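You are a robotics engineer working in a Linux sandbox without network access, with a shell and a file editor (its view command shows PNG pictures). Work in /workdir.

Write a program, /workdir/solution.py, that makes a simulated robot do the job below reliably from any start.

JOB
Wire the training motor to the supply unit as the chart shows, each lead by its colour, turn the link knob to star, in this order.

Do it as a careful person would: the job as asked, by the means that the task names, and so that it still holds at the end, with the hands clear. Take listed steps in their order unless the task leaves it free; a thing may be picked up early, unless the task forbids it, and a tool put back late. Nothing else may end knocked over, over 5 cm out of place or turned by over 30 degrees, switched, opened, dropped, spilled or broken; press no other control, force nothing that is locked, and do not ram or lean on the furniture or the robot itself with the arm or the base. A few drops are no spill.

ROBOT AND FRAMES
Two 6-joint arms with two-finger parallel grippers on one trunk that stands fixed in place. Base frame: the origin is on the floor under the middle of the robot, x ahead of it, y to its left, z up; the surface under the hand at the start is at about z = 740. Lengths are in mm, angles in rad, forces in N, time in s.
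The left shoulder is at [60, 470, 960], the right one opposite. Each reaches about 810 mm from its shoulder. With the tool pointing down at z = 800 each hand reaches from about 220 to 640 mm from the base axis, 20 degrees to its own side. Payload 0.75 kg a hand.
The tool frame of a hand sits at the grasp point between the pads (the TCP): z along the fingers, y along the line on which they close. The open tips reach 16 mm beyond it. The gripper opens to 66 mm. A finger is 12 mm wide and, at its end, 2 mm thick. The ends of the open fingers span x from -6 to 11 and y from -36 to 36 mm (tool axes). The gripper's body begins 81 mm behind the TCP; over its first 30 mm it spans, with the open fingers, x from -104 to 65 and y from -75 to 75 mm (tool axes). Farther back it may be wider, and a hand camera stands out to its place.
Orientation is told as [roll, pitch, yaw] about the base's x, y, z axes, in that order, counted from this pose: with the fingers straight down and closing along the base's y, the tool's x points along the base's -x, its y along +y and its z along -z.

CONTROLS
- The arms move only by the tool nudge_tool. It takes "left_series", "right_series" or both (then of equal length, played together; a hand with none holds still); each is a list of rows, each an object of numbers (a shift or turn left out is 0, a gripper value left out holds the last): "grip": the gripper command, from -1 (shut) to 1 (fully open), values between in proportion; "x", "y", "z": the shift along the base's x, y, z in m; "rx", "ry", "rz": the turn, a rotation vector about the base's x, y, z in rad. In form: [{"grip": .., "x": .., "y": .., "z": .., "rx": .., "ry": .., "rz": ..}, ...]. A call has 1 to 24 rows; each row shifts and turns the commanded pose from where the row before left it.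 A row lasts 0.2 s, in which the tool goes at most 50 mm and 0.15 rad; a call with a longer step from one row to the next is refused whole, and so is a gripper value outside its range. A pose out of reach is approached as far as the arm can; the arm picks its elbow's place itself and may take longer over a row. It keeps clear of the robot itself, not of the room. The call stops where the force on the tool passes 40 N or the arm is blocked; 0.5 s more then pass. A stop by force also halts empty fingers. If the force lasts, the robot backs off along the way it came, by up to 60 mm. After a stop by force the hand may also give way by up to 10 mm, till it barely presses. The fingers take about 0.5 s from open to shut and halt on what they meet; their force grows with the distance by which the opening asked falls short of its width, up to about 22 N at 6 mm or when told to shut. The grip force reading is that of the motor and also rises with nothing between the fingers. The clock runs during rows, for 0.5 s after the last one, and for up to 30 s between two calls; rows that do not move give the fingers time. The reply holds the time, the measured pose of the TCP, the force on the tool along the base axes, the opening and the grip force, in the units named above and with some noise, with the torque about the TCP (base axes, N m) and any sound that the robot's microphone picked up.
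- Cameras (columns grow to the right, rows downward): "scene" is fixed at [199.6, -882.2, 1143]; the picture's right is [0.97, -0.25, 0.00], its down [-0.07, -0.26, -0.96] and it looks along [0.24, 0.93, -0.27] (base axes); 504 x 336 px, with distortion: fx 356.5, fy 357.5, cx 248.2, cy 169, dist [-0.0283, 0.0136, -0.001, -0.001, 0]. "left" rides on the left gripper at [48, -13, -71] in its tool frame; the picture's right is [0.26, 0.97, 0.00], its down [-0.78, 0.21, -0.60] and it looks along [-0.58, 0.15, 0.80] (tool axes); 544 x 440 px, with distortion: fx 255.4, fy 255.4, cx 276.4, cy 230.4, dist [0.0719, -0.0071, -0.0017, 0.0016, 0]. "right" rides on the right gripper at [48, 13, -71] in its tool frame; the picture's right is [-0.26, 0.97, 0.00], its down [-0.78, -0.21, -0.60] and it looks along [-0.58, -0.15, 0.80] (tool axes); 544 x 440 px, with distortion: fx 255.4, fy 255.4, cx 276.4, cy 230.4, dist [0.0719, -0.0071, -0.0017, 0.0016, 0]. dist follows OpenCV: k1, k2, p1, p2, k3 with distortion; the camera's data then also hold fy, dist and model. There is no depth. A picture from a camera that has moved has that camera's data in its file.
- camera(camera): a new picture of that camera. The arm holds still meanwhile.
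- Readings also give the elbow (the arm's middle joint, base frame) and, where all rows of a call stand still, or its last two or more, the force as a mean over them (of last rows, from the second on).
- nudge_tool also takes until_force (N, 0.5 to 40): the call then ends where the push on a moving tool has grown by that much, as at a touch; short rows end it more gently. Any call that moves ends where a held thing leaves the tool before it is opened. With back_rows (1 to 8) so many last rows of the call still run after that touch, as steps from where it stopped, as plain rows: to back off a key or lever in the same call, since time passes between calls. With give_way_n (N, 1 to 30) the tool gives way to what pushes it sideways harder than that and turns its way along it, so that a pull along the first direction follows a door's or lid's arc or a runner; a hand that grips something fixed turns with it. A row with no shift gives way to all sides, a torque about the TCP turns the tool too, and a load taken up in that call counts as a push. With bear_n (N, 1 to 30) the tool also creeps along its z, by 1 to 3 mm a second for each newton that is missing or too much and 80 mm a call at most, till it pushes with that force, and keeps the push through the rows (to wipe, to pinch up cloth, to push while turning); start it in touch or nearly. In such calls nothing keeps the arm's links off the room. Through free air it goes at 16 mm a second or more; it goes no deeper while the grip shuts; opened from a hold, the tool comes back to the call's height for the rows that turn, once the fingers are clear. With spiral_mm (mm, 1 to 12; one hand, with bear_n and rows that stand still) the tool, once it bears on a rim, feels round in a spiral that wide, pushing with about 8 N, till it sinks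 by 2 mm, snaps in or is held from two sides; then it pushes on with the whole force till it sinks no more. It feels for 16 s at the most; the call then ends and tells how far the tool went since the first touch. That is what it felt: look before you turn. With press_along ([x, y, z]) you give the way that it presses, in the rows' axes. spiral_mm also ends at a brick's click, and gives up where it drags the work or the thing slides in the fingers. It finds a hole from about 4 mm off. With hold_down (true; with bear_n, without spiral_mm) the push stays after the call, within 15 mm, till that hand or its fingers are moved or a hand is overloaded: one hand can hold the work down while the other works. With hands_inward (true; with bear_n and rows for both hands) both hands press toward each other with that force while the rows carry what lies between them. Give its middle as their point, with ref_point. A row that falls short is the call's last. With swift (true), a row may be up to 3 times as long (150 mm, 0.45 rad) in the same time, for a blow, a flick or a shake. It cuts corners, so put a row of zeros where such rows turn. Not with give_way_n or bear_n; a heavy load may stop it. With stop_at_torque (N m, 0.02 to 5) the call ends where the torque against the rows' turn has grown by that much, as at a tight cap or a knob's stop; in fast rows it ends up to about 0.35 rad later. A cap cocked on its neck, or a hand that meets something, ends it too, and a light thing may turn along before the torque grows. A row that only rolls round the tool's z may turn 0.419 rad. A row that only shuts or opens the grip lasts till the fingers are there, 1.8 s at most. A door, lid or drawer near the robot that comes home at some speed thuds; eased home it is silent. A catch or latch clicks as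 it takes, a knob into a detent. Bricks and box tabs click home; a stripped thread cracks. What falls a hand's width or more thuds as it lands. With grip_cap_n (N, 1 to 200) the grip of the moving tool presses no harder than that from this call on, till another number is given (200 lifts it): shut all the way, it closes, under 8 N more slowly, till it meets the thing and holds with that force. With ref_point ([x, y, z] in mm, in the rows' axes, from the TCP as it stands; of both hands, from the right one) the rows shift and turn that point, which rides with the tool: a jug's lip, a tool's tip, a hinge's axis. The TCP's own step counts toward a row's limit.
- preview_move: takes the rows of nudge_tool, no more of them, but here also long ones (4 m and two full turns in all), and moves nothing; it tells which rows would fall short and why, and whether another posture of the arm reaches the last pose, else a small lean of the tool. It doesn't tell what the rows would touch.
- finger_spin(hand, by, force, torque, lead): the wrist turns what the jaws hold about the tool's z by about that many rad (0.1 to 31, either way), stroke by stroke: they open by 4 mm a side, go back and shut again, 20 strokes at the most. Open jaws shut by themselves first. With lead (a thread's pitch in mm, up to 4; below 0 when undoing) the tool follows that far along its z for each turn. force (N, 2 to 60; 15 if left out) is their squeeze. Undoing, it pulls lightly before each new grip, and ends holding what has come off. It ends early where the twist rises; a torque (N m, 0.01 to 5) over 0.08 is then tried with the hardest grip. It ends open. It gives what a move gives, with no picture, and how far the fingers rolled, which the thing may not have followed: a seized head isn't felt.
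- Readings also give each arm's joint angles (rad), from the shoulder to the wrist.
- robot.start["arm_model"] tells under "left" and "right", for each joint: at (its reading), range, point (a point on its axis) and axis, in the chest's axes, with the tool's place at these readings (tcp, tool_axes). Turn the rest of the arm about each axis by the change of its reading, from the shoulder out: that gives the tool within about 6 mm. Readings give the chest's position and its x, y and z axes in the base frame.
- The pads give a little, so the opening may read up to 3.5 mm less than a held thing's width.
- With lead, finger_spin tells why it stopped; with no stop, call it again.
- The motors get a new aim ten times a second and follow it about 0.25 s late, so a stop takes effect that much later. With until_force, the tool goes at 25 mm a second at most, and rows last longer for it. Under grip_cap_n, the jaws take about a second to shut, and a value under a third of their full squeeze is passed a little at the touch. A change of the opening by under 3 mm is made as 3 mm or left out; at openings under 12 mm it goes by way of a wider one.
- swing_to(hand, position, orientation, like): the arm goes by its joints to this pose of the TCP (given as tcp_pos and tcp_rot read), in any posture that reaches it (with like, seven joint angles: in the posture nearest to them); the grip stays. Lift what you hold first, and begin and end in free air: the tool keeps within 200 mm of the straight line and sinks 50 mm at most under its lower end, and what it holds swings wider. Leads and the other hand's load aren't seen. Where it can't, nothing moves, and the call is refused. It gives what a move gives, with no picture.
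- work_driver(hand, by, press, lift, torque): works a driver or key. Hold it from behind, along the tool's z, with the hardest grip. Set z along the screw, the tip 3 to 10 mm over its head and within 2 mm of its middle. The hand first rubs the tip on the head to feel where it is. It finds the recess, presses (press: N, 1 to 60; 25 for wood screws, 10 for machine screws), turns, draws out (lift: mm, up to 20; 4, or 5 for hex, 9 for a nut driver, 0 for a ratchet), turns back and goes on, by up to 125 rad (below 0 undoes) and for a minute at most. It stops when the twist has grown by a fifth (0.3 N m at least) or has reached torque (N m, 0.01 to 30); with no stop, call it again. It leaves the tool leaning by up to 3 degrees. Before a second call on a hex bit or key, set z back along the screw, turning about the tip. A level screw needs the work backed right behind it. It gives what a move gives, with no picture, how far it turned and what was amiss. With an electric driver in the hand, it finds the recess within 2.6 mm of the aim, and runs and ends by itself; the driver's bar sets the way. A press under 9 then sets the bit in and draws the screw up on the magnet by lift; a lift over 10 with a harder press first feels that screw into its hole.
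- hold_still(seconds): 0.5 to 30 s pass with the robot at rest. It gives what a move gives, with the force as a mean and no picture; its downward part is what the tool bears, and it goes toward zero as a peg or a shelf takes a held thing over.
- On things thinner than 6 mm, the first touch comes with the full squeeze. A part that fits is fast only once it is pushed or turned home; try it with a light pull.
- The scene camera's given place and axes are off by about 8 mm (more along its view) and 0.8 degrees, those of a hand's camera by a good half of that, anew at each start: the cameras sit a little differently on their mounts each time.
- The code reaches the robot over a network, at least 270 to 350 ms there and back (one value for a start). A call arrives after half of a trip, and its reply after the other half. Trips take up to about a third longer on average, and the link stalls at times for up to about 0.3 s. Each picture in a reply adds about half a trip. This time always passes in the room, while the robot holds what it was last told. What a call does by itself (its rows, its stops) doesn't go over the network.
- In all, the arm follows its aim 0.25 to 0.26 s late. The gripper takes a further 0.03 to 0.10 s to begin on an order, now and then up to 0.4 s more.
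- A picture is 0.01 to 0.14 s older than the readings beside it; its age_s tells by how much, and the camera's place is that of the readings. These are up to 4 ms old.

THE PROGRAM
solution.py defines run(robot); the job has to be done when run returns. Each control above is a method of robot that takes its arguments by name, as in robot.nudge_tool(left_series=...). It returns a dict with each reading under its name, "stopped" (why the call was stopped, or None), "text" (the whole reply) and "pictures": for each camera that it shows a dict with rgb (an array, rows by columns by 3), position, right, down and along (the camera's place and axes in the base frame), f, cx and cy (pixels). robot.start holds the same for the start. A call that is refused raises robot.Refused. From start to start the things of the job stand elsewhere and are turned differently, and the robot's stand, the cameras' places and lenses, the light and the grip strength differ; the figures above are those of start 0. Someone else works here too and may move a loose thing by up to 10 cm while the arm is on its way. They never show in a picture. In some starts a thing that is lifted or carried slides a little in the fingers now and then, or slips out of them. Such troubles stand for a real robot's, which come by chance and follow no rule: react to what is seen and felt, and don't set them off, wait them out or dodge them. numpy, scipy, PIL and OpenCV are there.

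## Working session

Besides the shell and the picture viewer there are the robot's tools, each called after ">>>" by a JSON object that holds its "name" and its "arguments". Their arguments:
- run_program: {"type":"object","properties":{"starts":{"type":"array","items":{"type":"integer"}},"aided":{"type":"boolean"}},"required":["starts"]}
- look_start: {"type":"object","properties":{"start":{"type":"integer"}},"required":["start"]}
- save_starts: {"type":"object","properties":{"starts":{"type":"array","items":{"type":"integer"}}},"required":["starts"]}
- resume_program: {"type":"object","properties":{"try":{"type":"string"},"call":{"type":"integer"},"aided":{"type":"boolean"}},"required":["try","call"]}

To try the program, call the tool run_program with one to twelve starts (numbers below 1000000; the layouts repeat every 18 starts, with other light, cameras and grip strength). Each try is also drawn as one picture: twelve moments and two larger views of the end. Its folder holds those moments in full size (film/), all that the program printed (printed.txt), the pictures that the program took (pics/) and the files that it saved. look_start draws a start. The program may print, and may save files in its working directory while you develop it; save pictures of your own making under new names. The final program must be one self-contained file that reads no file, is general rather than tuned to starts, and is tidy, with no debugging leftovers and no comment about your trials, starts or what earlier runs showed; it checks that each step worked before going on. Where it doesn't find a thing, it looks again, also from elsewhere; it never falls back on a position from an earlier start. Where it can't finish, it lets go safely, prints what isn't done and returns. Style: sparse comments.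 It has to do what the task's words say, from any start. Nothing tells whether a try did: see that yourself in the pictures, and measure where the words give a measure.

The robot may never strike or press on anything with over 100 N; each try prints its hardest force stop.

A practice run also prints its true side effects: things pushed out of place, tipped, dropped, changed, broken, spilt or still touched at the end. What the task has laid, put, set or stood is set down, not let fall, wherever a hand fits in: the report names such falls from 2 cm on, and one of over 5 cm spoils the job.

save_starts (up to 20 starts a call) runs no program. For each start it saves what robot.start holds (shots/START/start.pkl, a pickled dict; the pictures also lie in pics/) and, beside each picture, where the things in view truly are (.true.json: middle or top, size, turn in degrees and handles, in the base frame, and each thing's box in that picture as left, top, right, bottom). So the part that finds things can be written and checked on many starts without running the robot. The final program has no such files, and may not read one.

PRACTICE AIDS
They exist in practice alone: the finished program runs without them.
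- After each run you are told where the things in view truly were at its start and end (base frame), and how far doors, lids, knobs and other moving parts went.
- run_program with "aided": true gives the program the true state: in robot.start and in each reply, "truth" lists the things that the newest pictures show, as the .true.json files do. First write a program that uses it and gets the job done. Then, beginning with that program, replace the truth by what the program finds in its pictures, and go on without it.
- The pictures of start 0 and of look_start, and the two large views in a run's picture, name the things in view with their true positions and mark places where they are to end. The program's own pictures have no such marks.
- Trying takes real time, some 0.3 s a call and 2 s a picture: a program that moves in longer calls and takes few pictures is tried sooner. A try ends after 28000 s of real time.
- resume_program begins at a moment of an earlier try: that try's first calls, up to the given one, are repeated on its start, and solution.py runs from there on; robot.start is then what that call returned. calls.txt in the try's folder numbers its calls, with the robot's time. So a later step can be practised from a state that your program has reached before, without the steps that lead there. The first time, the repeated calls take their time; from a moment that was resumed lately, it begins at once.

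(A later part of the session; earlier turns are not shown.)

```bash
cd /workdir && wc -l src/*.py && cat src/g_job.py
```

```text
  174 src/a_base.py
  166 src/b_calib.py
  184 src/c_arm.py
  269 src/d_see.py
  232 src/e_plug.py
  177 src/f_site.py
  461 src/g_job.py
   98 src/h_knob.py
 1761 total


# The job: each plug is picked up, carried to its socket and pushed home; then the knob is turned.

PIN_LENGTH = PIN_TIP - HALF_BODY
# Force, and the pitch and yaw in degrees by which a plug that sticks is rocked.
PUSHES = [(5, 0, 0), (9, 0, 0), (12, 0, 0), (15, -0.7, 0), (18, -0.7, 0), (21, -0.7, 0), (22, -2.5, 0), (22, 1.5, 0), (22, -1.5, 0),
          (23, -1, 1.5), (23, -1, -1.5), (23, 3, 0), (24, 0, 0), (25, -3.5, 0), (28, -1, 0)]


def levelled(axes):
    """The plug's axes without their roll."""
    left = unit(np.cross(UP, axes[:, 0]))
    return np.column_stack([axes[:, 0], left, np.cross(axes[:, 0], left)])


def in_hand(plug, p, R):
    """The plug in the tool's axes, as the fingers centre and square it."""
    place, along = R.T @ (plug.place - p) * [1, 0, 1], unit(R.T @ plug.axes[:, 0] * [1, 0, 1])
    left = np.array([0.0, -np.sign(along[0]), 0.0])
    return Plug(plug.colour, place, np.column_stack([along, left, np.cross(along, left)]))


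def on_tool(held, p, R):
    return Plug(held.colour, p + R @ held.place, R @ held.axes)


class Grasp:
    """The fingertips' place on a plug, the hand's pitch and roll about it, and the opening on the way in."""

    def __init__(self, along=-4, aside=0, rise=-2.3, pitch=0.26, roll=0.0, opening=24):
        self.spot, self.pitch, self.roll, self.opening = np.array([along, aside, rise]), pitch, roll, opening

    def pose(self, plug):
        axes = levelled(plug.axes)
        R = axes @ turn([self.roll, 0, 0]) @ attitude(0, -self.pitch, 0)
        return plug.place + axes @ self.spot - R @ FINGERTIP, R

    def hold(self, colour):
        plug = Plug(colour, np.zeros(3), np.eye(3))
        return in_hand(plug, *self.pose(plug))


def body_grasps(plug, pitch=None):
    """Grasps on a plug's body with their costs: ones fit for a socket if its pitch is given, else any that lift it."""
    places = (-4, -8, -1) if pitch else (-4, -11, 4, 11)
    pitches = (pitch,) if pitch else np.radians([15, 0, 30, 45, -20])
    rolls = np.radians([0, 8, -8, 16, -16] if pitch else [0, 12, -12, 22, -22])
    for along, (opening, aside), rise, tilt, roll in itertools.product(
            places, ((26, 0), (21, 0), (21, 2), (21, -2), (18, 0)), (-2.8, -1.2, 0.4), pitches, rolls):
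        gap = opening / 2 - abs(aside) - HALF_WIDTH
        cost = 0.12 * abs(along + 4) + 2.5 / gap + 0.5 * (rise + 2.8) + 6 * abs(roll) + 2 * abs(tilt - pitches[0])
        if rise + HALF_WIDTH * abs(roll) < 1.6:
            yield cost + 2.5 * (pitch is None), plug, Grasp(along, aside, rise, tilt, roll, opening)


def cord_grasps(plug, bench_map):
    """Grasps on a plug's cord with their costs; each stretch of cord stands in for a plug."""
    for run, spot, angle in bench_map.follow_cord(plug):
        for way, tilt, roll in itertools.product((np.pi, 0), np.radians([0, 20]), np.radians([0, 10, -10])):
            stretch = Plug(plug.colour, [*spot, bench_map.height - 5], turn((angle + way) * UP))
            yield 5.5 + 0.012 * run + 6 * abs(roll) + 2 * tilt + 0.2 * (way == 0), stretch, Grasp(0, 0, -3, tilt, roll, 20)


class Job(Site):
    def __init__(self, robot):
        super().__init__(robot)
        self.tries, self.failures, self.standing_out = collections.Counter(), collections.defaultdict(list), {}

    def socket(self, name, colour):
        return self.units[name].sockets[self.wiring[colour][name]]

    def socket_pose(self, arm, name, colour, held):
        """A cost and the hand's attitude for this socket, rolled as far as it takes to reach it; None if none does."""
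        box, tip, options = self.units[name], held.at([PIN_TIP, 0, 0]), []
        home = self.socket(name, colour) + PIN_LENGTH * box.axes[:, 0]
        others = [plug.solid() for plug in self.seated.values()]
        for roll in np.arange(-12, 42, 3):
            R = box.axes @ turn([-arm.side * np.radians(roll), 0, 0]) @ held.axes.T
            p = home - R @ tip
            if arm.stretch(p, R) <= REACH and self.clearance(p, R, 20, [box.solid()]) > 1:
                room = self.clearance(p, R, 20, others)
                strain = max(0, arm.stretch(p, R) - REACH + 30)
                options.append((abs(roll) + 0.7 * strain + 8 * max(0, 4 - room), R))
        return min(options, key=lambda option: option[0], default=None)

    def hands_for(self, name, colour):
        """The arms that reach this socket, the better first, each with the best pitch of its grasp."""
        best = []
        for arm in self.arms:
            poses = [(self.socket_pose(arm, name, colour, Grasp(pitch=pitch).hold(colour)), pitch) for pitch in np.radians([15, 21, 27])]
            costs = [(pose[0] + 120 * pitch + 60 * (arm is not self.arms[name == "motor"]), pitch) for pose, pitch in poses if pose]
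            if costs:
                best.append((*min(costs), arm))
        return [(arm, pitch) for _, pitch, arm in sorted(best, key=lambda option: option[0])]

    def plan_grasp(self, arm, plug, bench_map, grasps):
        """The least costly of these grasps, given what lies about and what has failed here: cost, target, grasp."""
        solids = [s for s in self.solids() if s.distance(plug.place) < 330]
        others = [p.solid() for c in COLOURS for p in bench_map.plugs(c) if p.score > 0.8 and np.linalg.norm(p.place - plug.place) > 10]
        clutter = np.max([bench_map.maps[c] for c in COLOURS if c != plug.colour], axis=0)
        failed = [failure for place, *failure in self.failures[plug.colour] if np.linalg.norm(place - plug.place) < 30]
        options, best = [], (np.inf, None, None)
        for cost, target, grasp in grasps:
            along, aside, rise = grasp.spot
            swept = [[x, side * y, 0] for side in (1, -1) for x in along + np.linspace(-6, 6, 5)
                     for y in np.linspace(8.5 if target is plug else 4, grasp.opening / 2 + side * aside + 4, 4)]
            cost += (12 if rise < -2 else 5) * bench_map.value(clutter, target.at(swept)).mean()
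            for on_body, spot, roll in failed:
                alike = np.linalg.norm((target.at(grasp.spot) - spot)[:2]) < (2.5 if on_body else 15) and abs(grasp.roll - roll) < 0.2
                cost += (on_body == (target is plug)) * (2.5 + 2 * alike)
            options.append((cost, target, grasp))
        for cost, target, grasp in sorted(options, key=lambda option: option[0]):
            if cost >= best[0]:
                break
            p, R = grasp.pose(target)
            low = min(c[2] for side in (1, -1) for c in p + finger_corners(grasp.opening, side)[:4] @ R.T)
            if target is plug and low < min(self.bench(p), plug.place[2] - HALF_WIDTH) + 0.8 or arm.stretch(p, R) > REACH:
                continue
            room = self.clearance(p, R, grasp.opening, solids)
            way_in = [p - 19 * R[:, 2] + rise * UP for rise in (0, 15, 30, 50)]
            if room > 1.5 and all(self.clearance(at, R, grasp.opening, solids) > 3 for at in way_in) and arm.reaches(p, R):
                cost += 0.6 * max(0, 5 - room) + 1.5 * max(0, 1.5 - self.clearance(p, R, grasp.opening, others))
                best = min(best, (cost, target, grasp), key=lambda option: option[0])
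        note("grasp", arm.hand, best[0], best[1] and (best[1] is plug or best[1].place, best[2].spot, np.degrees([best[2].pitch, best[2].roll]), best[2].opening))  #D
        return best

    def find_again(self, arm, plug):
        """Looks at a loose plug from above and sets it where it lies now; returns the picture and its map."""
        lost = False
        for _ in range(4):
            view = self.look_down(arm, plug.place, *((0.0, 290.0, -0.15) if lost else (heading(plug.axes),)))
            keep("above " + plug.colour, view)  #D
            bench_map = BenchMap([view], self.solids(3), plug.place[:2] - 150, plug.place[:2] + 150, self.bench(plug.place) + 7.5)
            found = self.plugs_in([view], bench_map, plug.colour, plug)
            if found:
                now = min(found, key=lambda p: np.linalg.norm(p.place - plug.place) - 150 * p.score)
                settled = np.linalg.norm(now.place - plug.place) < 35
                plug.place, plug.axes = now.place, now.axes
                if settled:
                    return view, bench_map
            elif lost:
                break
            lost = not found
        self.loose.remove(plug)
        self.not_there.append(plug)
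        raise Trouble(f"the {plug.colour} plug is not where it was")

    def hover(self, arm, target, grasp):
        p, R = grasp.pose(target)
        arm.grip(grasp.opening)
        self.travel(arm, arm.pulled_in(p - 19 * R[:, 2], R), R)
        return p, R

    def pinch_cord(self, arm, plug, stretch, grasp):
        p, R = self.hover(arm, stretch, grasp)
        keep("cord " + plug.colour, arm.look())  #D
        for back in (7, 0):
            arm.move(p - back * R[:, 2], R)
        arm.grip(0)
        note("pinched", arm.pose[0] - p, arm.opening, arm.force)  #D
        if not 1 < arm.opening < 8:
            self.let_go(arm)
            raise Trouble(f"the fingers did not close on the {plug.colour} cord")
        arm.held = in_hand(stretch, *arm.pose)
        self.loose.remove(plug)

    def pick_up(self, arm, plug, grasp, above, squarely):
        self.hover(arm, plug, grasp)
        near = arm.look()
        keep("near " + plug.colour, near)  #D
        seen = fit_plug(plug, [above, near], ON_BENCH, self.solids(), LYING)
        check = fit_plug(seen, [near], (0.5, 0.5, 0.5, 0.02, 0.02, 0.02), self.solids())
        note("near", seen.place, seen.place[2] - self.bench(seen.place), np.degrees(seen.axes[2, :2]), seen.score, check.score, truth(arm, seen))  #D
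        if check.score < 0.5:
            raise Trouble(f"the {plug.colour} plug has moved")
        p, R = grasp.pose(seen)
        for back in (10, 4, 0):
            if arm.move(p - back * R[:, 2], R):
                raise Trouble(f"the fingers met something at the {plug.colour} plug")
        if (p - arm.pose[0]) @ R[:, 2] > 1.0:
            arm.move(p, R)
        note("  down", (arm.pose[0] - p) @ seen.axes, arm.force)  #D
        if (p - arm.pose[0]) @ R[:, 2] > 2.5:
            raise Trouble(f"the fingers do not get down beside the {plug.colour} plug")
        arm.grip(0)
        held = in_hand(seen, *arm.pose)
        note("shut", arm.opening, held.place, np.degrees(np.arcsin(held.axes[2, 0])), truth(arm, on_tool(held, *arm.pose)))  #D
        if not (10.5 < arm.opening < 13.5 if squarely else 3 < arm.opening < 18):
            arm.grip(grasp.opening)
            raise Trouble(f"the fingers did not close on the {plug.colour} plug")
        arm.held = held
        self.loose.remove(plug)
        up, back = (arm.pulled_in(p - 25 * R[:, 2] - shift * seen.axes[:, 0], R) for shift in (0, 15))
        arm.move(back if self.clearance(back, R, arm.opening, self.solids(), held) > 4 else up, R, via=[(p - 10 * R[:, 2], R)])

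    def open_place(self, name):
        """Before a unit's outer end, where no wired lead comes to lie."""
        box = self.units[name]
        return box.middle + box.axes @ [-150, 130 * np.sign(box.middle[1] - np.mean([b.middle[1] for b in self.units.values()])), 0]

    def put_down(self, arm, goal=None):
        """Lays what is held on an open part of the bench, as near the goal as its lead and the arm allow."""
        held, yaw = arm.held, heading(arm.pose[1] @ arm.held.axes)
        goal = self.open_place("supply" if arm.side > 0 else "motor") if goal is None else goal
        front = min(box.middle[0] for box in self.units.values())
        ends = [p.place for p in [*self.loose, *self.seated.values()] if p.colour == held.colour]

        def cost(spot):
            crowd = sum(max(0, 75 - np.linalg.norm(spot - p.place)) for p in self.loose)
            return np.linalg.norm((spot - goal)[:2]) + 5 * crowd + sum(3 * max(0, np.linalg.norm(spot - e) - 390) for e in ends)

        spots = [np.array([x, y, self.bench([x, y])]) for x in np.arange(front - 120, front - 215, -22) for y in np.arange(-300, 301, 25)]
        for spot in sorted(spots, key=cost):
            R = turn(yaw * UP) @ held.axes.T
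            p = spot + HALF_WIDTH * UP - R @ held.place
            p[2] += 1.5 + max(0, spot[2] - (p + hand_shape(13) @ R.T)[:, 2].min())
            if self.clearance(p, R, 26, self.solids(), held) > 8 and arm.reaches(p, R):
                self.travel(arm, p + 12 * UP, R)
                arm.move(p, R, step=6)
                break
        note("put down", on_tool(held, *arm.pose).place, arm.opening)  #D
        if arm.opening > 1:
            self.loose.append(on_tool(held, *arm.pose))
        self.let_go(arm)

    def let_go(self, arm):
        arm.ease()
        arm.grip(20)
        arm.held, (p, R) = None, arm.pose
        arm.move(arm.pulled_in(p - 30 * R[:, 2], R), R, via=[(p - 12 * R[:, 2], R)])

    def check_hold(self, arm):
        """Sees how the plug sits in the fingers now; returns the picture."""
        held = arm.held
        if arm.opening < 2:
            arm.held = None
            raise Trouble(f"the {held.colour} plug has slipped out")
        view = arm.look()
        keep("held " + held.colour, view, held=(held.place, held.axes))  #D
        seen = fit_plug(on_tool(held, view.tcp, view.tool), [view], (3, 0.4, 2, 0.02, 0.08, 0.02), search=SLIPPED)
        now = Plug(held.colour, view.tool.T @ (seen.place - view.tcp), view.tool.T @ seen.axes)
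        # One picture tells the pitch poorly: a small change counts by half.
        change = np.clip(np.arcsin(held.axes[:, 2] @ now.axes[:, 0]) / 2, -0.04, 0.04)
        now = now.moved([0, 0, PIN_TIP * change, 0, change, 0])
        change = (now.at([PIN_TIP, 0, 0]) - held.at([PIN_TIP, 0, 0])) @ held.axes
        note("hold", arm.opening, seen.score, change, np.degrees(held.axes[:, 2] @ now.axes[:, 0]), truth(arm, on_tool(now, *arm.pose)))  #D
        if seen.score < 0.5 or not 10.5 < arm.opening < 13.5:
            raise Trouble(f"the {held.colour} plug sits badly in the fingers")
        arm.held = now
        return view

    def aim_pin(self, arm, name, anew):
        """Brings the pin to the mouth of its hole; returns the hand's attitude."""
        colour, box = arm.held.colour, self.units[name]
        socket, way = self.socket(name, colour), box.axes[:, 0]
        for _ in range(3):
            pose, tip = self.socket_pose(arm, name, colour, arm.held), arm.held.at([PIN_TIP, 0, 0])
            if pose is None:
                raise Trouble(f"the {colour} plug cannot go in as it is held")
            R = pose[1]
            self.travel(arm, socket - 18 * way + R @ ([0, -7 * arm.side, 0] - tip), R)
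            view = self.check_hold(arm)
            if np.linalg.norm(arm.held.at([PIN_TIP, 0, 0]) - tip) < 6:
                break
        else:
            raise Trouble(f"the {colour} plug keeps sliding in the fingers")
        R, tip = (self.socket_pose(arm, name, colour, arm.held) or pose)[1], arm.held.at([PIN_TIP, 0, 0])
        body = on_tool(arm.held, view.tcp, view.tool).solid()
        ring = sight_ring(view, socket, box.axes, hidden=lambda points: body.hides(view, points))
        note("ring", None if ring is None else ring - socket, "roll", np.degrees(np.arcsin((R @ arm.held.axes)[2, 1])), arm.stretch(*arm.pose))  #D
        hole = ring if anew and ring is not None else socket
        # Along the camera's line of sight to the tip, so that an error in its distance does no harm.
        sight = R @ unit(tip - arm.chain.mount[0])
        for gaps in ((12, 6, 2, -1.5), (7, 3, -1.5)):
            for gap in gaps:
                arm.move(hole - gap * sight - R @ tip, R)
                note("  in", gap, arm.pose[0] + arm.pose[1] @ tip - (hole - gap * sight), pose_truth(arm, colour, socket))  #D
            miss = arm.pose[0] + arm.pose[1] @ tip - hole
            if np.linalg.norm(miss - sight * (miss @ way) / (sight @ way)) < 2.2:
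                break
        return R

    def depth(self, arm, name):
        plug = on_tool(arm.held, *arm.pose)
        return (plug.at([PIN_TIP, 0, 0]) - self.socket(name, plug.colour)) @ self.units[name].axes[:, 0]

    def push_home(self, arm, name, R):
        """Pushes harder and harder till the plug snaps in; returns whether the pin is in the hole at all."""
        tip, axes = arm.held.at([PIN_TIP, 0, 0]), self.units[name].axes
        line, aside = None, np.zeros(2)
        for force, pitch, yaw in PUSHES:
            if "snap" in arm.heard:
                break
            stopped = arm.push(tip, axes[:, 0], axes @ [force, *aside], turn(axes @ np.radians([0, pitch, yaw])) @ R)
            note("  push", force, pitch, yaw, aside, arm.pose[0] + arm.pose[1] @ tip - self.socket(name, arm.held.colour), arm.force, arm.heard, pose_truth(arm, arm.held.colour, self.socket(name, arm.held.colour)))  #D
            if stopped:
                arm.heard = ""
            if stopped or arm.opening < 2 or force >= 12 and self.depth(arm, name) < 4.5:
                break
            # A hand that drifts off the hole's line loads the pin from the side, and jams it.
            across = (arm.pose[0] + arm.pose[1] @ tip) @ axes[:, 1:]
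            line = across if line is None or self.depth(arm, name) < 5 else line
            aside = np.clip(0.5 * aside + 2.5 * (line - across), -5, 5)
        arm.ease()
        return "snap" in arm.heard or self.depth(arm, name) > 7

    def insert(self, arm, name):
        colour, way = arm.held.colour, self.units[name].axes[:, 0]
        for attempt in range(3):
            R = self.aim_pin(arm, name, attempt > 0)
            arm.heard = ""
            if self.push_home(arm, name, R):
                return self.leave_plug(arm, name)
            note("MISSED")  #D
            keep("missed " + colour, arm.look(), held=(arm.held.place, arm.held.axes))  #D
            arm.feel_round(way)
            note("felt", self.depth(arm, name), pose_truth(arm, colour, self.socket(name, colour)), arm.reply["stopped"])  #D
            if self.depth(arm, name) > 4.5 and self.push_home(arm, name, R):
                return self.leave_plug(arm, name)
            for _ in range(2):
                arm.move(arm.pose[0] - (self.depth(arm, name) + 12) * way, R, step=8)
        raise Trouble(f"the {colour} plug does not go into the {name}'s socket")

    def leave_plug(self, arm, name):
        """Lets go of a plug in its socket and sees how it sits there."""
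        colour, way = arm.held.colour, self.units[name].axes[:, 0]
        left = unit(np.cross(np.cross(way, arm.pose[1] @ arm.held.axes[:, 1]), way))
        self.seated[name, colour] = Plug(colour, self.socket(name, colour) - HALF_BODY * way, np.column_stack([way, left, np.cross(way, left)]))
        snapped = "snap" in arm.heard
        self.let_go(arm)
        self.standing_out.pop((name, colour), None)
        note("SEATED" if snapped else "NOSNAP", name, colour, pose_truth(arm, colour, self.socket(name, colour)))  #D
        if snapped:
            self.tries[colour], self.failures[colour] = 0, []
        else:
            self.inspect(arm, name, [colour])
            if (name, colour) in self.seated:
                self.standing_out.setdefault((name, colour), 0.0)

    def inspect(self, arm, name, colours):
        """Looks down on plugs in their sockets, and notes those that stand out of them or are gone."""
        box, views = self.units[name], []
        for colour in colours:
            home, seen = self.seated[name, colour], None
            for twist in (None, 0, 0.5 * arm.side, -0.5 * arm.side):
                if twist is not None:
                    views.append(self.look_down(arm, home.place, box.yaw + twist, 165))
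                    keep("seat " + colour, views[-1], seated={k: (p.place, p.axes) for k, p in self.seated.items()})  #D
                near = [v for v in views if v.shows(home.at(BODY)).all() and abs((v.place - home.place) @ box.axes[:, 1]) < 110]
                if near:
                    seen = fit_plug(home, near[-2:], (8, 1, 1, 0.1, 0.03, 0.03), self.solids(but=home), STANDING_OUT)
                    gap = (home.place - seen.place) @ box.axes[:, 0]
                    note("inspect", name, colour, twist, seen.score, (seen.place - home.place) @ box.axes, pose_truth(arm, colour, home.place))  #D
                    if seen.score > 0.55 and (gap < 2 or twist is not None):
                        break
            if seen is None or seen.score <= 0.55:
                del self.seated[name, colour]
                self.standing_out.pop((name, colour), None)
            elif gap >= 2:
                self.standing_out[name, colour] = gap

    def reseat(self, name, colour, attempt):
        """Grips a plug that stands out of its socket and pushes it in."""
        home, gap = self.seated.pop((name, colour)), self.standing_out[name, colour]
        hands = sorted(self.hands_for(name, colour), key=lambda hand: abs(hand[0].chain.points[1, 1] - home.place[1]))
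        arm, pitch = hands[attempt // 2 % len(hands)]
        held = Grasp(pitch=pitch).hold(colour)
        pose = self.socket_pose(arm, name, colour, held)
        self.seated[name, colour] = home
        note("RESEAT", name, colour, gap, arm.hand)  #D
        R = pose[1]
        p = home.at([-gap, 0, 0]) - R @ held.place
        arm.grip(22)
        self.travel(arm, p - 24 * R[:, 2], R)
        for back in (12, 5, 0):
            arm.move(p - back * R[:, 2], R)
        arm.grip(0)
        arm.held, arm.heard = held, ""
        if 10.5 < arm.opening < 18:
            self.push_home(arm, name, R)
        self.leave_plug(arm, name)

    def shadows(self, name, colour, plug):
        """Whether a plug on the bench lies under a lead that is put into this socket."""
        ahead, aside, _ = (plug.place - self.socket(name, colour)) @ self.units[name].axes
        return -105 < ahead < 10 and abs(aside) < 65

    def next_task(self):
        """The plug to take next and the unit that it goes to."""
        options, between = [], np.mean([box.middle[1] for box in self.units.values()])
        for plug in self.loose:
            twins = [p.place[1] for p in self.loose if p.colour == plug.colour and p is not plug]
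            names = self.open_sockets(plug.colour)
            name = names[0] if plug.place[1] > (twins + [between])[0] else names[-1]
            socket, arm = self.socket(name, plug.colour), self.arms[name == "motor"]
            cost = 0.01 * arm.side * socket[1] + 8 * (not arm.busy) + 7 * self.tries[plug.colour]
            cost += 20 * sum(self.shadows(name, plug.colour, p) for p in self.loose if p is not plug)
            options.append((cost, plug, name))
        return min(options, key=lambda option: option[0])[1:]

    def connect(self, plug, name):
        """Puts the plug into its socket, or else moves it to where it can be taken better."""
        hands = self.hands_for(name, plug.colour)
        if not hands:
            raise Trouble(f"the {name}'s socket for the {plug.colour} lead is out of reach")
        within = [arm for arm in self.arms if np.linalg.norm((plug.place - arm.chain.points[1])[:2]) < 700]
        arm, pitch = ([hand for hand in hands if hand[0] in within] or hands)[0]
        if arm not in within:
            arm, pitch = self.arms[int(plug.place[1] < 0)], None
        note("TASK", plug.colour, name, arm.hand, pitch and np.degrees(pitch), plug.place)  #D
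        state(self)  #D
        self.tries[plug.colour] += 1
        above, bench_map = self.find_again(arm, plug)
        cost, target, grasp = self.plan_grasp(arm, plug, bench_map, body_grasps(plug, pitch) if pitch else [])
        direct = cost < 5.5
        for other in self.arms * (not direct):
            option = self.plan_grasp(other, plug, bench_map, [*body_grasps(plug), *cord_grasps(plug, bench_map)])
            if option[0] + 2 * (other is not arm) < cost:
                (cost, target, grasp), arm = option, other
        if grasp is None:
            raise Trouble(f"the {plug.colour} plug cannot be grasped where it lies")
    def recover(self):
        """Leaves the hands empty and free."""
        for arm in self.arms:
            arm.ease()
            if arm.opening < 2:
                arm.held = None
            for release in (self.put_down, self.let_go):
                if arm.held:
                    try:
                        release(arm)
                    except Trouble as trouble:
                        note("TROUBLE in recover", trouble)  #D
                        continue

    def wire(self):
        """Goes on till all ten plugs are seen to be home; returns whether they are."""
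        scanned, repushes = True, collections.Counter()
        for _ in range(40):
            try:
                todo = [key for key, gap in self.standing_out.items() if repushes[key] < (4 if gap else 1)]
                if todo:
                    repushes[todo[0]] += 1
                    self.reseat(*todo[0], repushes[todo[0]] - 1)
                elif len(self.seated) == 10:
                    self.standing_out = {}
                    for name in sorted(RINGS, key=lambda name: not self.arms[name == "motor"].busy):
                        self.inspect(self.arms[name == "motor"], name, sorted(COLOURS, key=lambda c: abs(self.wiring[c][name] - 2.1)))
                    if len(self.seated) == 10 and all(repushes[key] >= 4 for key in self.standing_out):
                        return not self.standing_out
                elif not self.loose or not scanned and not self.arms[self.next_task()[1] == "motor"].busy:
                    self.scan(spare=scanned)
                    scanned = True
                else:
                    scanned = False
                    self.connect(*self.next_task())
            except Trouble as trouble:
                note("TROUBLE", trouble)  #D
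                self.recover()
        return False
```

```bash
cd /workdir && cat src/a_base.py src/b_calib.py src/c_arm.py
```

```text
"""Wire the training motor to the supply unit as the chart shows, then turn the link knob to star."""
import collections
import functools
import itertools

import cv2
import numpy as np
from scipy import ndimage, sparse
from scipy.optimize import least_squares
from scipy.sparse.linalg import spsolve
from scipy.spatial.transform import Rotation

HANDS = ("left", "right")
JOINTS = [0, 1, 3, 4, 5, 6]
UP = np.array([0.0, 0.0, 1.0])
BENCH = 740.0
TOOL_DOWN = np.diag([-1.0, 1.0, -1.0])
# A finger's cross-sections: z, least and greatest x, inner and outer y beyond half the opening.
FINGER = [(16, -2.5, 7, 0.3, 2.3), (0, -9, 10, 2.0, 8.7), (-20, -18, 14, 4.0, 17.7), (-38, -26, 22, 5.5, 29),
          (-68, -34, 27, 5.5, 30)]


def unit(v):
    v = np.asarray(v, float)
    return v / np.linalg.norm(v, axis=-1, keepdims=True)


def turn(vector):
    return Rotation.from_rotvec(vector).as_matrix()


def turn_between(a, b):
    return Rotation.from_matrix(b @ a.T).as_rotvec()


def attitude(roll=0.0, pitch=0.0, yaw=0.0):
    return Rotation.from_euler("xyz", [roll, pitch, yaw]).as_matrix() @ TOOL_DOWN


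def heading(axes):
    return np.arctan2(axes[1, 0], axes[0, 0])


def skew(v):
    return np.cross(np.eye(3), v[..., None, :])


def finger_corners(opening, side):
    """The corners of a finger's cross-sections, in the tool's axes."""
    return np.array([[x, side * (opening / 2 + y), z] for z, front, back, inner, outer in FINGER
                     for x in (front, back) for y in (inner, outer)])


class Chain:
    """An arm's kinematics, with the errors of its joint readings and of its camera's mount."""

    def __init__(self, start, hand):
        model = start["arm_model"][hand]
        chest = np.array(start["chest position"], float)
        self.at = np.array(model["at"])[JOINTS]
        self.limits = np.array(model["range"])[JOINTS]
        self.points = np.array(model["point"])[JOINTS] + chest
        self.axes = unit(np.array(model["axis"])[JOINTS])
        self.tcp = np.array(model["tcp"]) + chest
        self.tool = Rotation.from_matrix(np.array(model["tool_axes"]).T).as_matrix()
        place, axes = camera_pose(start["pictures"][hand])
        self.mount = self.tool.T @ (place - self.tcp), self.tool.T @ axes
        self.error = np.zeros(12)
        self.tint = np.zeros(2)

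    def links(self, q):
        R, t, points, axes = np.eye(3), np.zeros(3), [], []
        for point, axis, step in zip(self.points, self.axes, turn(self.axes * (q - self.at)[:, None])):
            points.append(R @ point + t)
            axes.append(R @ axis)
            t = t + R @ (point - step @ point)
            R = R @ step
        return R @ self.tcp + t, R @ self.tool, np.array(points), np.array(axes)

    def pose(self, q):
        return self.links(q)[:2]

    def true_pose(self, q):
        return self.pose(q + self.error[:6])

    def solve(self, p, R, q):
        """The joints near q for this pose, or None where it is out of reach."""
        q = np.array(q, float)
        for _ in range(40):
            p0, R0, points, axes = self.links(q)
            miss = np.r_[p - p0, 200 * turn_between(R0, R)]
            if np.linalg.norm(miss) < 0.005:
                return q
            J = np.r_[np.cross(axes, p0 - points).T, 200 * axes.T]
            step = np.linalg.solve(J.T @ J + 4 * np.eye(6), J.T @ miss)
            q += step * min(1.0, 0.4 / np.abs(step).max())
        return None

    def camera(self, q):
        p, R = self.true_pose(q)
        return p + R @ (self.mount[0] + self.error[6:9]), R @ turn(self.error[9:]) @ self.mount[1]

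    def camera_slopes(self, q):
        """How the camera's place and turn change with each of the twelve errors."""
        _, R, points, axes = self.links(q + self.error[:6])
        place, none = self.camera(q)[0], np.zeros((3, 3))
        return np.block([[np.cross(axes, place - points).T, R, none], [axes.T, none, R]])


def camera_pose(picture):
    axes = np.column_stack([picture[k] for k in ("right", "down", "along")])
    return np.array(picture["position"], float), Rotation.from_matrix(axes).as_matrix()


class View:
    """A hand camera's picture with the joints at which it was taken."""

    def __init__(self, picture, chain, q, opening):
        self.rgb, self.chain, self.opening = picture["rgb"], chain, opening
        self.f = np.array([picture["f"], picture.get("fy", picture["f"])])
        self.centre = np.array([picture["cx"], picture["cy"]])
        self.dist = np.array(picture.get("dist", np.zeros(5)), float)
        place, axes = camera_pose(picture)
        R = axes @ chain.mount[1].T
        exact = chain.solve(place - R @ chain.mount[0], R, q)
        self.q = q if exact is None else exact
        self.update()

    def update(self):
        self.place, self.axes = self.chain.camera(self.q)
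        self.tcp, self.tool = self.chain.true_pose(self.q)
        self.finger_distance = self.measure_fingers()

    def project(self, points):
        local = (np.asarray(points, float) - self.place) @ self.axes
        depth = np.maximum(local[..., 2], np.hypot(local[..., 0], local[..., 1]) / 2.5)
        x, y = local[..., 0] / depth, local[..., 1] / depth
        r2 = x * x + y * y
        k1, k2, p1, p2, k3 = self.dist
        s = 1 + r2 * (k1 + r2 * (k2 + r2 * k3))
        bent = np.stack([x * s + 2 * p1 * x * y + p2 * (r2 + 2 * x * x),
                         y * s + 2 * p2 * x * y + p1 * (r2 + 2 * y * y)], -1)
        return bent * self.f + self.centre

    def straighten(self, pixels):
        K = np.array([[self.f[0], 0, self.centre[0]], [0, self.f[1], self.centre[1]], [0, 0, 1]])
        pixels = np.asarray(pixels, float).reshape(-1, 1, 2)
        return cv2.undistortPointsIter(pixels, K, self.dist, None, None, (3, 20, 1e-8))[:, 0]

    def sample(self, image, points):
        pixels = self.project(points).astype(np.float32)
        flat = pixels.reshape(-1, pixels.shape[-2], 2)
        values = cv2.remap(image, flat[..., 0], flat[..., 1], cv2.INTER_LINEAR)
        return values.reshape(pixels.shape[:-1] + image.shape[2:])

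    def rays(self, straight):
        return unit(np.c_[straight, np.ones(len(straight))] @ self.axes.T)

    def shows(self, points, margin=3):
        """Which of the points are in the picture and clear of the fingers."""
        free = np.pad(~self.fingers(margin)[2:-2, 2:-2], 2).astype(np.float32)
        return self.sample(free, points) > 0.99

    def fingers(self, margin):
        """Where the fingers hide the scene."""
        return self.finger_distance <= margin

    def measure_fingers(self):
        mask = np.zeros(self.rgb.shape[:2], np.uint8)
        for side in (1, -1):
            pixels = self.project(self.tcp + finger_corners(self.opening, side) @ self.tool.T)
            for k in range(0, len(pixels) - 4, 4):
                cv2.fillConvexPoly(mask, cv2.convexHull(np.round(pixels[k:k + 8]).astype(np.int32)), 1)
        return np.minimum(cv2.distanceTransform(1 - mask, cv2.DIST_L2, 3), 255).astype(np.uint8)


# Calibration: the joint readings and camera mounts are fitted to features seen from many poses.

ERROR_SPREAD = np.r_[np.radians([1, 1, 1, 2.5, 2.5, 2.5]), [4.0] * 3, np.radians([0.5] * 3)]
VIEW_SPREAD = np.r_[[0.15] * 3, np.radians([0.04] * 3)]


def tip_corner(opening, side):
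    return np.array([7.0, side * (opening / 2 + 0.5), 16.0])


def find_fingertips(views):
    """The corners of the open fingertips, as pairs of a point on the tool and its sighting."""
    view = views[0]
    bright = np.percentile([v.rgb.max(2) for v in views], 80, axis=0).astype(np.float32)
    found = []
    for side in (1, -1):
        corner = tip_corner(view.opening, side)
        pixel, beyond = view.project(view.tcp + np.array([corner, corner + [1, -0.6 * side, 0.6]]) @ view.tool.T)
        origin = np.round(pixel).astype(int) - 45
        patch = cv2.resize(bright[origin[1]:origin[1] + 90, origin[0]:origin[0] + 90], None, fx=4, fy=4,
                           interpolation=cv2.INTER_CUBIC)
        dark = patch < np.percentile(patch, [2, 90]).mean()
        _, labels, stats, _ = cv2.connectedComponentsWithStats(dark.astype(np.uint8))
        finger = np.argwhere(labels == 1 + np.argmax(stats[1:, cv2.CC_STAT_AREA]))[:, ::-1]
        ahead = finger @ unit(beyond - pixel)
        tip = (finger[ahead > ahead.max() - 2].mean(0) + 0.5) / 4 - 0.5 + origin
        found.append((corner, view.straighten(tip)[0]))
    return found


def find_features(view):
    grey = cv2.cvtColor(view.rgb, cv2.COLOR_RGB2GRAY)
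    free = ~view.fingers(10)
    grey = cv2.convertScaleAbs(grey, alpha=max(1.0, 245 / np.percentile(grey[free], 98)))
    points, looks = cv2.SIFT_create(900, contrastThreshold=0.02).detectAndCompute(grey, free.astype(np.uint8))
    if len(points) < 10:
        return None
    spots = view.straighten(np.array([p.pt for p in points]) - 0.25)
    return spots, np.sqrt(looks / looks.sum(1, keepdims=True)), np.array([p.size for p in points])


def link_features(views, features, matches, gate):
    """Tracks, as lists of a view's number and a sighting, of the matches that the geometry allows."""
    parent = {}

    def root(a):
        while parent.setdefault(a, a) != a:
            a = parent[a]
        return a

    for (i, j), pairs in matches.items():
        first, second = features[i][0][pairs[:, 0]], features[j][0][pairs[:, 1]]
        a, b, base = views[i].rays(first), views[j].rays(second), views[j].place - views[i].place
        normal = np.cross(a, b)
        area = np.linalg.norm(normal, axis=1) + 1e-9
        s, t = (np.sum(np.cross(base, d) * normal, 1) / area ** 2 for d in (b, a))
        size = features[i][2][pairs[:, 0]] * s / (features[j][2][pairs[:, 1]] * t + 1e-9)
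        good = (np.minimum(s, t) > 40) & (s < 900) & (np.abs(normal @ base) / area < gate * s)
        good &= (size > 0.55) & (size < 1.8)
        if good.sum() < 8:
            continue
        if gate > 0.01:
            _, agree = cv2.findEssentialMat(first[good], second[good], np.eye(3), cv2.RANSAC, 0.999, 0.004)
            if agree is None or agree.sum() < 14:
                continue
            good[good] = agree[:, 0] > 0
        for p, q in pairs[good]:
            parent[root((i, p))] = root((j, q))
    tracks = {}
    for i, k in list(parent):
        tracks.setdefault(root((i, k)), []).append((i, features[i][0][k]))
    return [t for t in tracks.values() if len({i for i, _ in t}) >= max(3, 0.8 * len(t))]


def fingertip_rows(chains, tips, width):
    """Least-squares rows that tie each camera's mount to the fingertips that it sees."""
    rows, misses = [], []
    for k, chain in enumerate(chains):
        def miss(error):
            place, axes = chain.mount[0] + error[:3], turn(error[3:]) @ chain.mount[1]
            local = np.array([(corner - place) @ axes for corner, _ in tips[k]])
            return (local[:, :2] / local[:, 2:] - [spot for _, spot in tips[k]]).ravel() / 0.002

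        now = miss(chain.error[6:])
        rows.append(np.zeros((len(now), width)))
        rows[-1][:, 12 * k + 6:12 * k + 12] = np.array([miss(chain.error[6:] + d) - now for d in 1e-5 * np.eye(6)]).T / 1e-5
        misses.append(now)
    return sparse.csr_matrix(np.vstack(rows)), np.concatenate(misses)


def apply_errors(chains, views, change):
    for k, chain in enumerate(chains):
        chain.error = chain.error + change[12 * k:12 * k + 12]
    for view in views:
        view.update()


def adjust(chains, tips, views, tracks, coarse):
    """Bundle adjustment; returns how many sightings agree, per view, and the places of the features."""
    seen_in = np.array([i for t in tracks for i, _ in t])
    spots = np.array([spot for t in tracks for _, spot in t])
    mark = np.repeat(np.arange(len(tracks)), [len(t) for t in tracks])
    owner = np.array([chains.index(v.chain) for v in views])
    rays = unit(np.einsum("nij,nj->ni", np.array([v.axes for v in views])[seen_in], np.c_[spots, np.ones(len(spots))]))
    across = np.eye(3) - rays[:, :, None] * rays[:, None]
    A, b = np.tile(1e-6 * np.eye(3), (len(tracks), 1, 1)), np.zeros((len(tracks), 3, 1))
    np.add.at(A, mark, across)
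    np.add.at(b, mark, across @ np.array([v.place for v in views])[seen_in, :, None])
    marks = np.linalg.solve(A, b)[..., 0]
    shake = np.zeros((len(views), 6))
    n_arm, n_view = 12 * len(chains), 6 * len(views)
    columns = np.c_[12 * owner[seen_in, None] + np.arange(12), n_arm + 6 * seen_in[:, None] + np.arange(6),
                    n_arm + n_view + 3 * mark[:, None] + np.arange(3)]
    prior = np.r_[np.tile(ERROR_SPREAD, len(chains)), np.tile(VIEW_SPREAD, len(views)), np.full(marks.size, 100)] ** -2
    focal = views[0].f[0]
    for step in range(16 if coarse else 8):
        places = (np.array([v.place for v in views]) + shake[:, :3])[seen_in]
        axes = (turn(shake[:, 3:]) @ np.array([v.axes for v in views]))[seen_in]
        slopes = np.array([v.chain.camera_slopes(v.q) for v in views])[seen_in]
        reach = marks[mark] - places
        local = np.einsum("nji,nj->ni", axes, reach)
        depth = np.maximum(local[:, 2:], 20)
        miss = (local[:, :2] / depth - spots) * focal
        size = np.linalg.norm(miss, axis=1)
        scale = max(0.5, 15 * 0.7 ** step) if coarse else 0.5
        weight = (local[:, 2] > 20) / np.sqrt(1 + (size / scale) ** 2) / max(0.4, scale / 2)
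        J = np.zeros((len(mark), 2, 3))
        J[:, 0, 0] = J[:, 1, 1] = focal / depth[:, 0]
        J[:, :, 2] = -focal * local[:, :2] / depth ** 2
        by_mark = J @ axes.transpose(0, 2, 1) * weight[:, None, None]
        by_view = np.concatenate([-by_mark, by_mark @ skew(reach)], 2)
        J = sparse.csr_matrix((np.concatenate([by_view @ slopes, by_view, by_mark], 2).ravel(),
                               (np.repeat(np.arange(2 * len(mark)), 21), np.repeat(columns, 2, 0).ravel())),
                              shape=(2 * len(mark), len(prior)))
        tip_rows, tip_miss = fingertip_rows(chains, tips, len(prior))
        J, miss = sparse.vstack([J, tip_rows]), np.r_[(miss * weight[:, None]).ravel(), tip_miss]
        now = np.r_[np.concatenate([c.error for c in chains]), shake.ravel(), np.zeros(marks.size)]
        change = spsolve((J.T @ J + sparse.diags(prior)).tocsc(), -J.T @ miss - prior * now)
        apply_errors(chains, views, change)
        shake += change[n_arm:n_arm + n_view].reshape(-1, 6)
        marks += change[n_arm + n_view:].reshape(-1, 3)
    return np.bincount(seen_in[size < 1], minlength=len(views)), marks[np.bincount(mark, size < 1) >= 3]


def calibrate(chains, views, known_tracks=()):
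    """Fits the errors of both arms; returns how many sightings bear out each view, and the features' places."""
    tips = [find_fingertips([v for v in views if v.chain is chain]) for chain in chains]
    rows, miss = fingertip_rows(chains, tips, 12 * len(chains))
    change = spsolve((rows.T @ rows + sparse.diags(np.tile(ERROR_SPREAD, len(chains)) ** -2)).tocsc(), -rows.T @ miss)
    apply_errors(chains, views, change)
    features = [find_features(v) for v in views]
    matcher, matches = cv2.BFMatcher(), {}
    for i, j in itertools.combinations([k for k, f in enumerate(features) if f], 2):
        pairs = [(a.queryIdx, a.trainIdx) for a, b in matcher.knnMatch(features[i][1], features[j][1], k=2)
                 if a.distance < 0.8 * b.distance]
        if len(pairs) >= 8:
            matches[i, j] = np.array(pairs)
    support, marks = np.zeros(len(views), int), np.zeros((0, 3))
    for gate in (0.15, 0.03, 0.005):
        tracks = link_features(views, features, matches, gate) + list(known_tracks)
        if len(tracks) < 20:
            break
        support, marks = adjust(chains, tips, views, tracks, gate > 0.01)
    return support, marks


# Motion: true poses are turned into joint aims that allow for each joint's friction.

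PLAY = np.radians([0.25, 0.72, 0.45, 0.15, 0.12, 0.15])
SAG = np.radians([0.0, -0.5, -1.0, 0.0, 0.2, 0.0])
STIFFNESS = np.array([90.0, 170.0, 200.0, 45.0, 130.0, 30.0])
FULL_OPENING = 66.0
REACH = 588.0
TRUNK_RADIUS = 180.0
LONGEST_LEAD = 88.0


def edge_points(corners):
    """Points along the edges of a solid that is given by its cross-sections, four corners each."""
    rings = np.reshape(corners, (-1, 4, 3))[:, [0, 1, 3, 2]]
    edges = [(a, b) for ring in rings for a, b in zip(ring, np.roll(ring, 1, 0))]
    edges += [(a, b) for low, high in zip(rings, rings[1:]) for a, b in zip(low, high)]
    return np.vstack([np.linspace(a, b, int(np.linalg.norm(b - a) / 7) + 2) for a, b in edges])


@functools.lru_cache
def hand_shape(opening):
    """Points on the fingers, their rail, the camera and the gripper's housing, in the tool's axes."""
    blocks = (((-105, -78), (-38, 22), (-75, 75)), ((-95, -66), (36, 66), (-30, 30)), ((-135, -83), (-110, -38), (-40, 40)))
    parts = [finger_corners(opening, side) for side in (1, -1)]
    parts += [[(x, y, z) for z, x, y in itertools.product(*block)] for block in blocks]
    return np.vstack([edge_points(part) for part in parts])


class Trouble(Exception):
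    """A step that did not work."""


class Arm:
    def __init__(self, robot, hand):
        self.robot, self.hand, self.side = robot, hand, 1 if hand == "left" else -1
        self.chain = Chain(robot.start, hand)
        self.play, self.aim, self.asked = np.zeros(6), None, None
        self.busy, self.held, self.heard = False, None, ""
        self.read(robot.start)

    def read(self, reply):
        joints = np.array(reply[self.hand + "_joint angles"])[JOINTS]
        p, _, points, axes = self.chain.links(joints)
        J = np.cross(axes, p - points).T
        self.q = joints + J.T @ np.linalg.solve(J @ J.T + 4e4 * np.eye(3), reply[self.hand + "_tcp_pos"] - p)
        self.force = np.array(reply[self.hand + "_contact_force"], float)
        self.opening = reply[self.hand + "_gripper_width"]
        self.heard += str(reply.get("heard", ""))
        self.reply = reply  #D

    @property
    def pose(self):
        return self.chain.true_pose(self.q)

    def stretch(self, p, R):
        """The distance from the shoulder to the wrist at this pose."""
        chain = self.chain
        return np.linalg.norm(p - R[:, 2] * np.linalg.norm(chain.tcp - chain.points[4]) - chain.points[1])

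    def pulled_in(self, p, R):
        """The place moved toward the shoulder as far as it takes to reach it."""
        for _ in range(40):
            if self.stretch(p, R) > REACH + 2:
                p = p + 2 * unit((self.chain.points[1] - p) * [1, 1, 0])
        return p

    def joints_for(self, p, R, near):
        q = self.chain.solve(p, R, near + self.chain.error[:6]) if self.stretch(p, R) < REACH + 12 else None
        if q is None or (q < self.chain.limits[:, 0] + 0.05).any() or (q > self.chain.limits[:, 1] - 0.05).any():
            raise Trouble(f"the {self.hand} arm cannot reach {np.round(p)}")
        return q - self.chain.error[:6]

    def posture(self, p, R):
        """The joints for a pose anywhere in reach, with the elbow up."""
        offset = p - self.chain.points[1]
        near = np.array([-self.side * np.arctan2(offset[1], offset[0]), 0.3, 1.2, 0, 1.5, 0])
        near[5] = np.angle(np.exp(1j * turn_between(self.chain.pose(near)[1], R) @ self.chain.links(near)[3][5]))
        return self.joints_for(p, R, near)

    def reaches(self, p, R):
        if self.stretch(p, R) > REACH or np.hypot(*(p + hand_shape(26) @ R.T)[:, :2].T).min() < TRUNK_RADIUS:
            return False
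        try:
            return self.posture(p, R) is not None
        except Trouble:
            return False

    def nudge(self, rows, **options):
        reply = self.robot.nudge_tool(**{self.hand + "_series": rows}, **options)
        self.read(reply)
        if reply["stopped"]:
            self.aim, self.play = None, -SAG
            note("STOP", reply["stopped"])  #D
        return reply["stopped"]

    def rows_for(self, aims):
        poses = [self.chain.pose(aim) for aim in aims]
        rows = []
        for (p0, R0), (p1, R1) in zip(poses, poses[1:]):
            shift, twist = p1 - p0, turn_between(R0, R1)
            n = int(max(np.linalg.norm(shift) / 48, np.linalg.norm(twist) / 0.145)) + 1
            rows += [dict(zip(("x", "y", "z", "rx", "ry", "rz"), map(float, np.r_[shift / 1000, twist] / n)))] * n
        return rows

    def follow(self, path):
        """Runs through a list of joint positions; returns why it stopped, or None."""
        last, play = self.q, self.play
        aims = [last + SAG + play]
        for q in path:
            play = np.clip(play + 15 * (q - last), -PLAY, PLAY)
            aims.append(q + SAG + play)
            last = q
        rows, before = self.rows_for(aims), self.q
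        for k in range(0, len(rows), 24):
            stopped = self.nudge(rows[k:k + 24])
            if stopped:
                return stopped
        slipped = (np.abs(self.q - before) > 0.003) & (np.abs(play) == PLAY)
        self.play = np.where(slipped, play, np.clip(play + last - self.q, -PLAY, PLAY))
        return None

    def line(self, poses, step=35.0, start=None, slow=True):
        """Joint positions along straight lines through the poses, slowing toward the end."""
        path, q = [], self.q if start is None else start
        p0, R0 = self.chain.true_pose(q)
        for k, (p1, R1) in enumerate(poses):
            twist = turn_between(R0, R1)
            n = int(max(np.linalg.norm(p1 - p0) / step, np.linalg.norm(twist) / 0.13)) + 1
            shares = np.arange(1, n + 1) / n
            if slow and k == len(poses) - 1:
                shares = np.r_[shares[:-1], 1 - np.array([0.45, 0.15, 0]) / n]
            for s in shares:
                q = self.joints_for(p0 + s * (p1 - p0), turn(s * twist) @ R0, q)
                path.append(q)
            p0, R0 = p1, R1
        return path

    def sweep(self, start, goal):
        """Joint positions that take the tool straight between two postures and turn it as the joints allow."""
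        (p0, R0), (p1, R1) = self.chain.true_pose(start), self.chain.true_pose(goal)
        n = int(max(np.linalg.norm(p1 - p0) / 44, np.abs(goal - start).max() / 0.13, np.linalg.norm(turn_between(R0, R1)) / 0.13)) + 1
        path = []
        for share in np.arange(1, n + 1) / n:
            q = start + share * (goal - start)
            p, R = p0 + share * (p1 - p0), self.chain.true_pose(q)[1]
            path.append(self.joints_for(p, R, q) if self.stretch(p, R) < REACH + 10 else q)
        return path

    def push(self, point, way, force, R):
        """Slides a point of the tool on with this force and attitude, each joint aimed ahead as far as its softness takes."""
        start = self.q + SAG + self.play if self.aim is None else self.aim
        p = self.pose[0] + self.pose[1] @ point - R @ point
        q = self.joints_for(p + 0.7 * way, R, self.q)
        idle = q + SAG + np.clip(3 * (self.joints_for(p + 5 * way, R, q) - q), -PLAY, PLAY)
        p, R, points, axes = self.chain.links(q + self.chain.error[:6])
        full = idle + np.cross(axes, p + R @ point - points) @ force / 1000 / STIFFNESS
        lead = np.linalg.norm(self.chain.pose(full)[0] - self.chain.pose(self.q)[0])
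        # An aim that leads too far is not kept between calls, so such a push is a pulse.
        self.aim = full if lead < LONGEST_LEAD else idle + (full - idle) * 0.85 * LONGEST_LEAD / lead
        return self.nudge(self.rows_for([*np.linspace(start, full, 4), *[full, full, self.aim] * bool(lead >= LONGEST_LEAD)]))

    def ease(self):
        if self.aim is not None:
            start, self.aim, self.play = self.aim, None, np.zeros(6)
            self.nudge(self.rows_for(np.linspace(start, self.q + SAG, 4)))

    def feel_round(self, way):
        self.ease()
        self.nudge([{"x": 0.0}] * 2, press_along=list(map(float, way)), bear_n=9, spiral_mm=5)

    def move(self, p, R, via=(), step=35.0):
        return self.follow(self.line([*via, (np.asarray(p, float), R)], step))

    def grip(self, opening):
        if opening != self.asked:
            self.nudge([{"grip": float(np.clip(2 * opening / FULL_OPENING - 1, -1, 1))}])
            self.asked = opening

    def look(self):
        reply = self.robot.camera(camera=self.hand)
        self.heard += str(reply.get("heard", ""))
        return View(reply["pictures"][self.hand], self.chain, self.q, self.opening)
```

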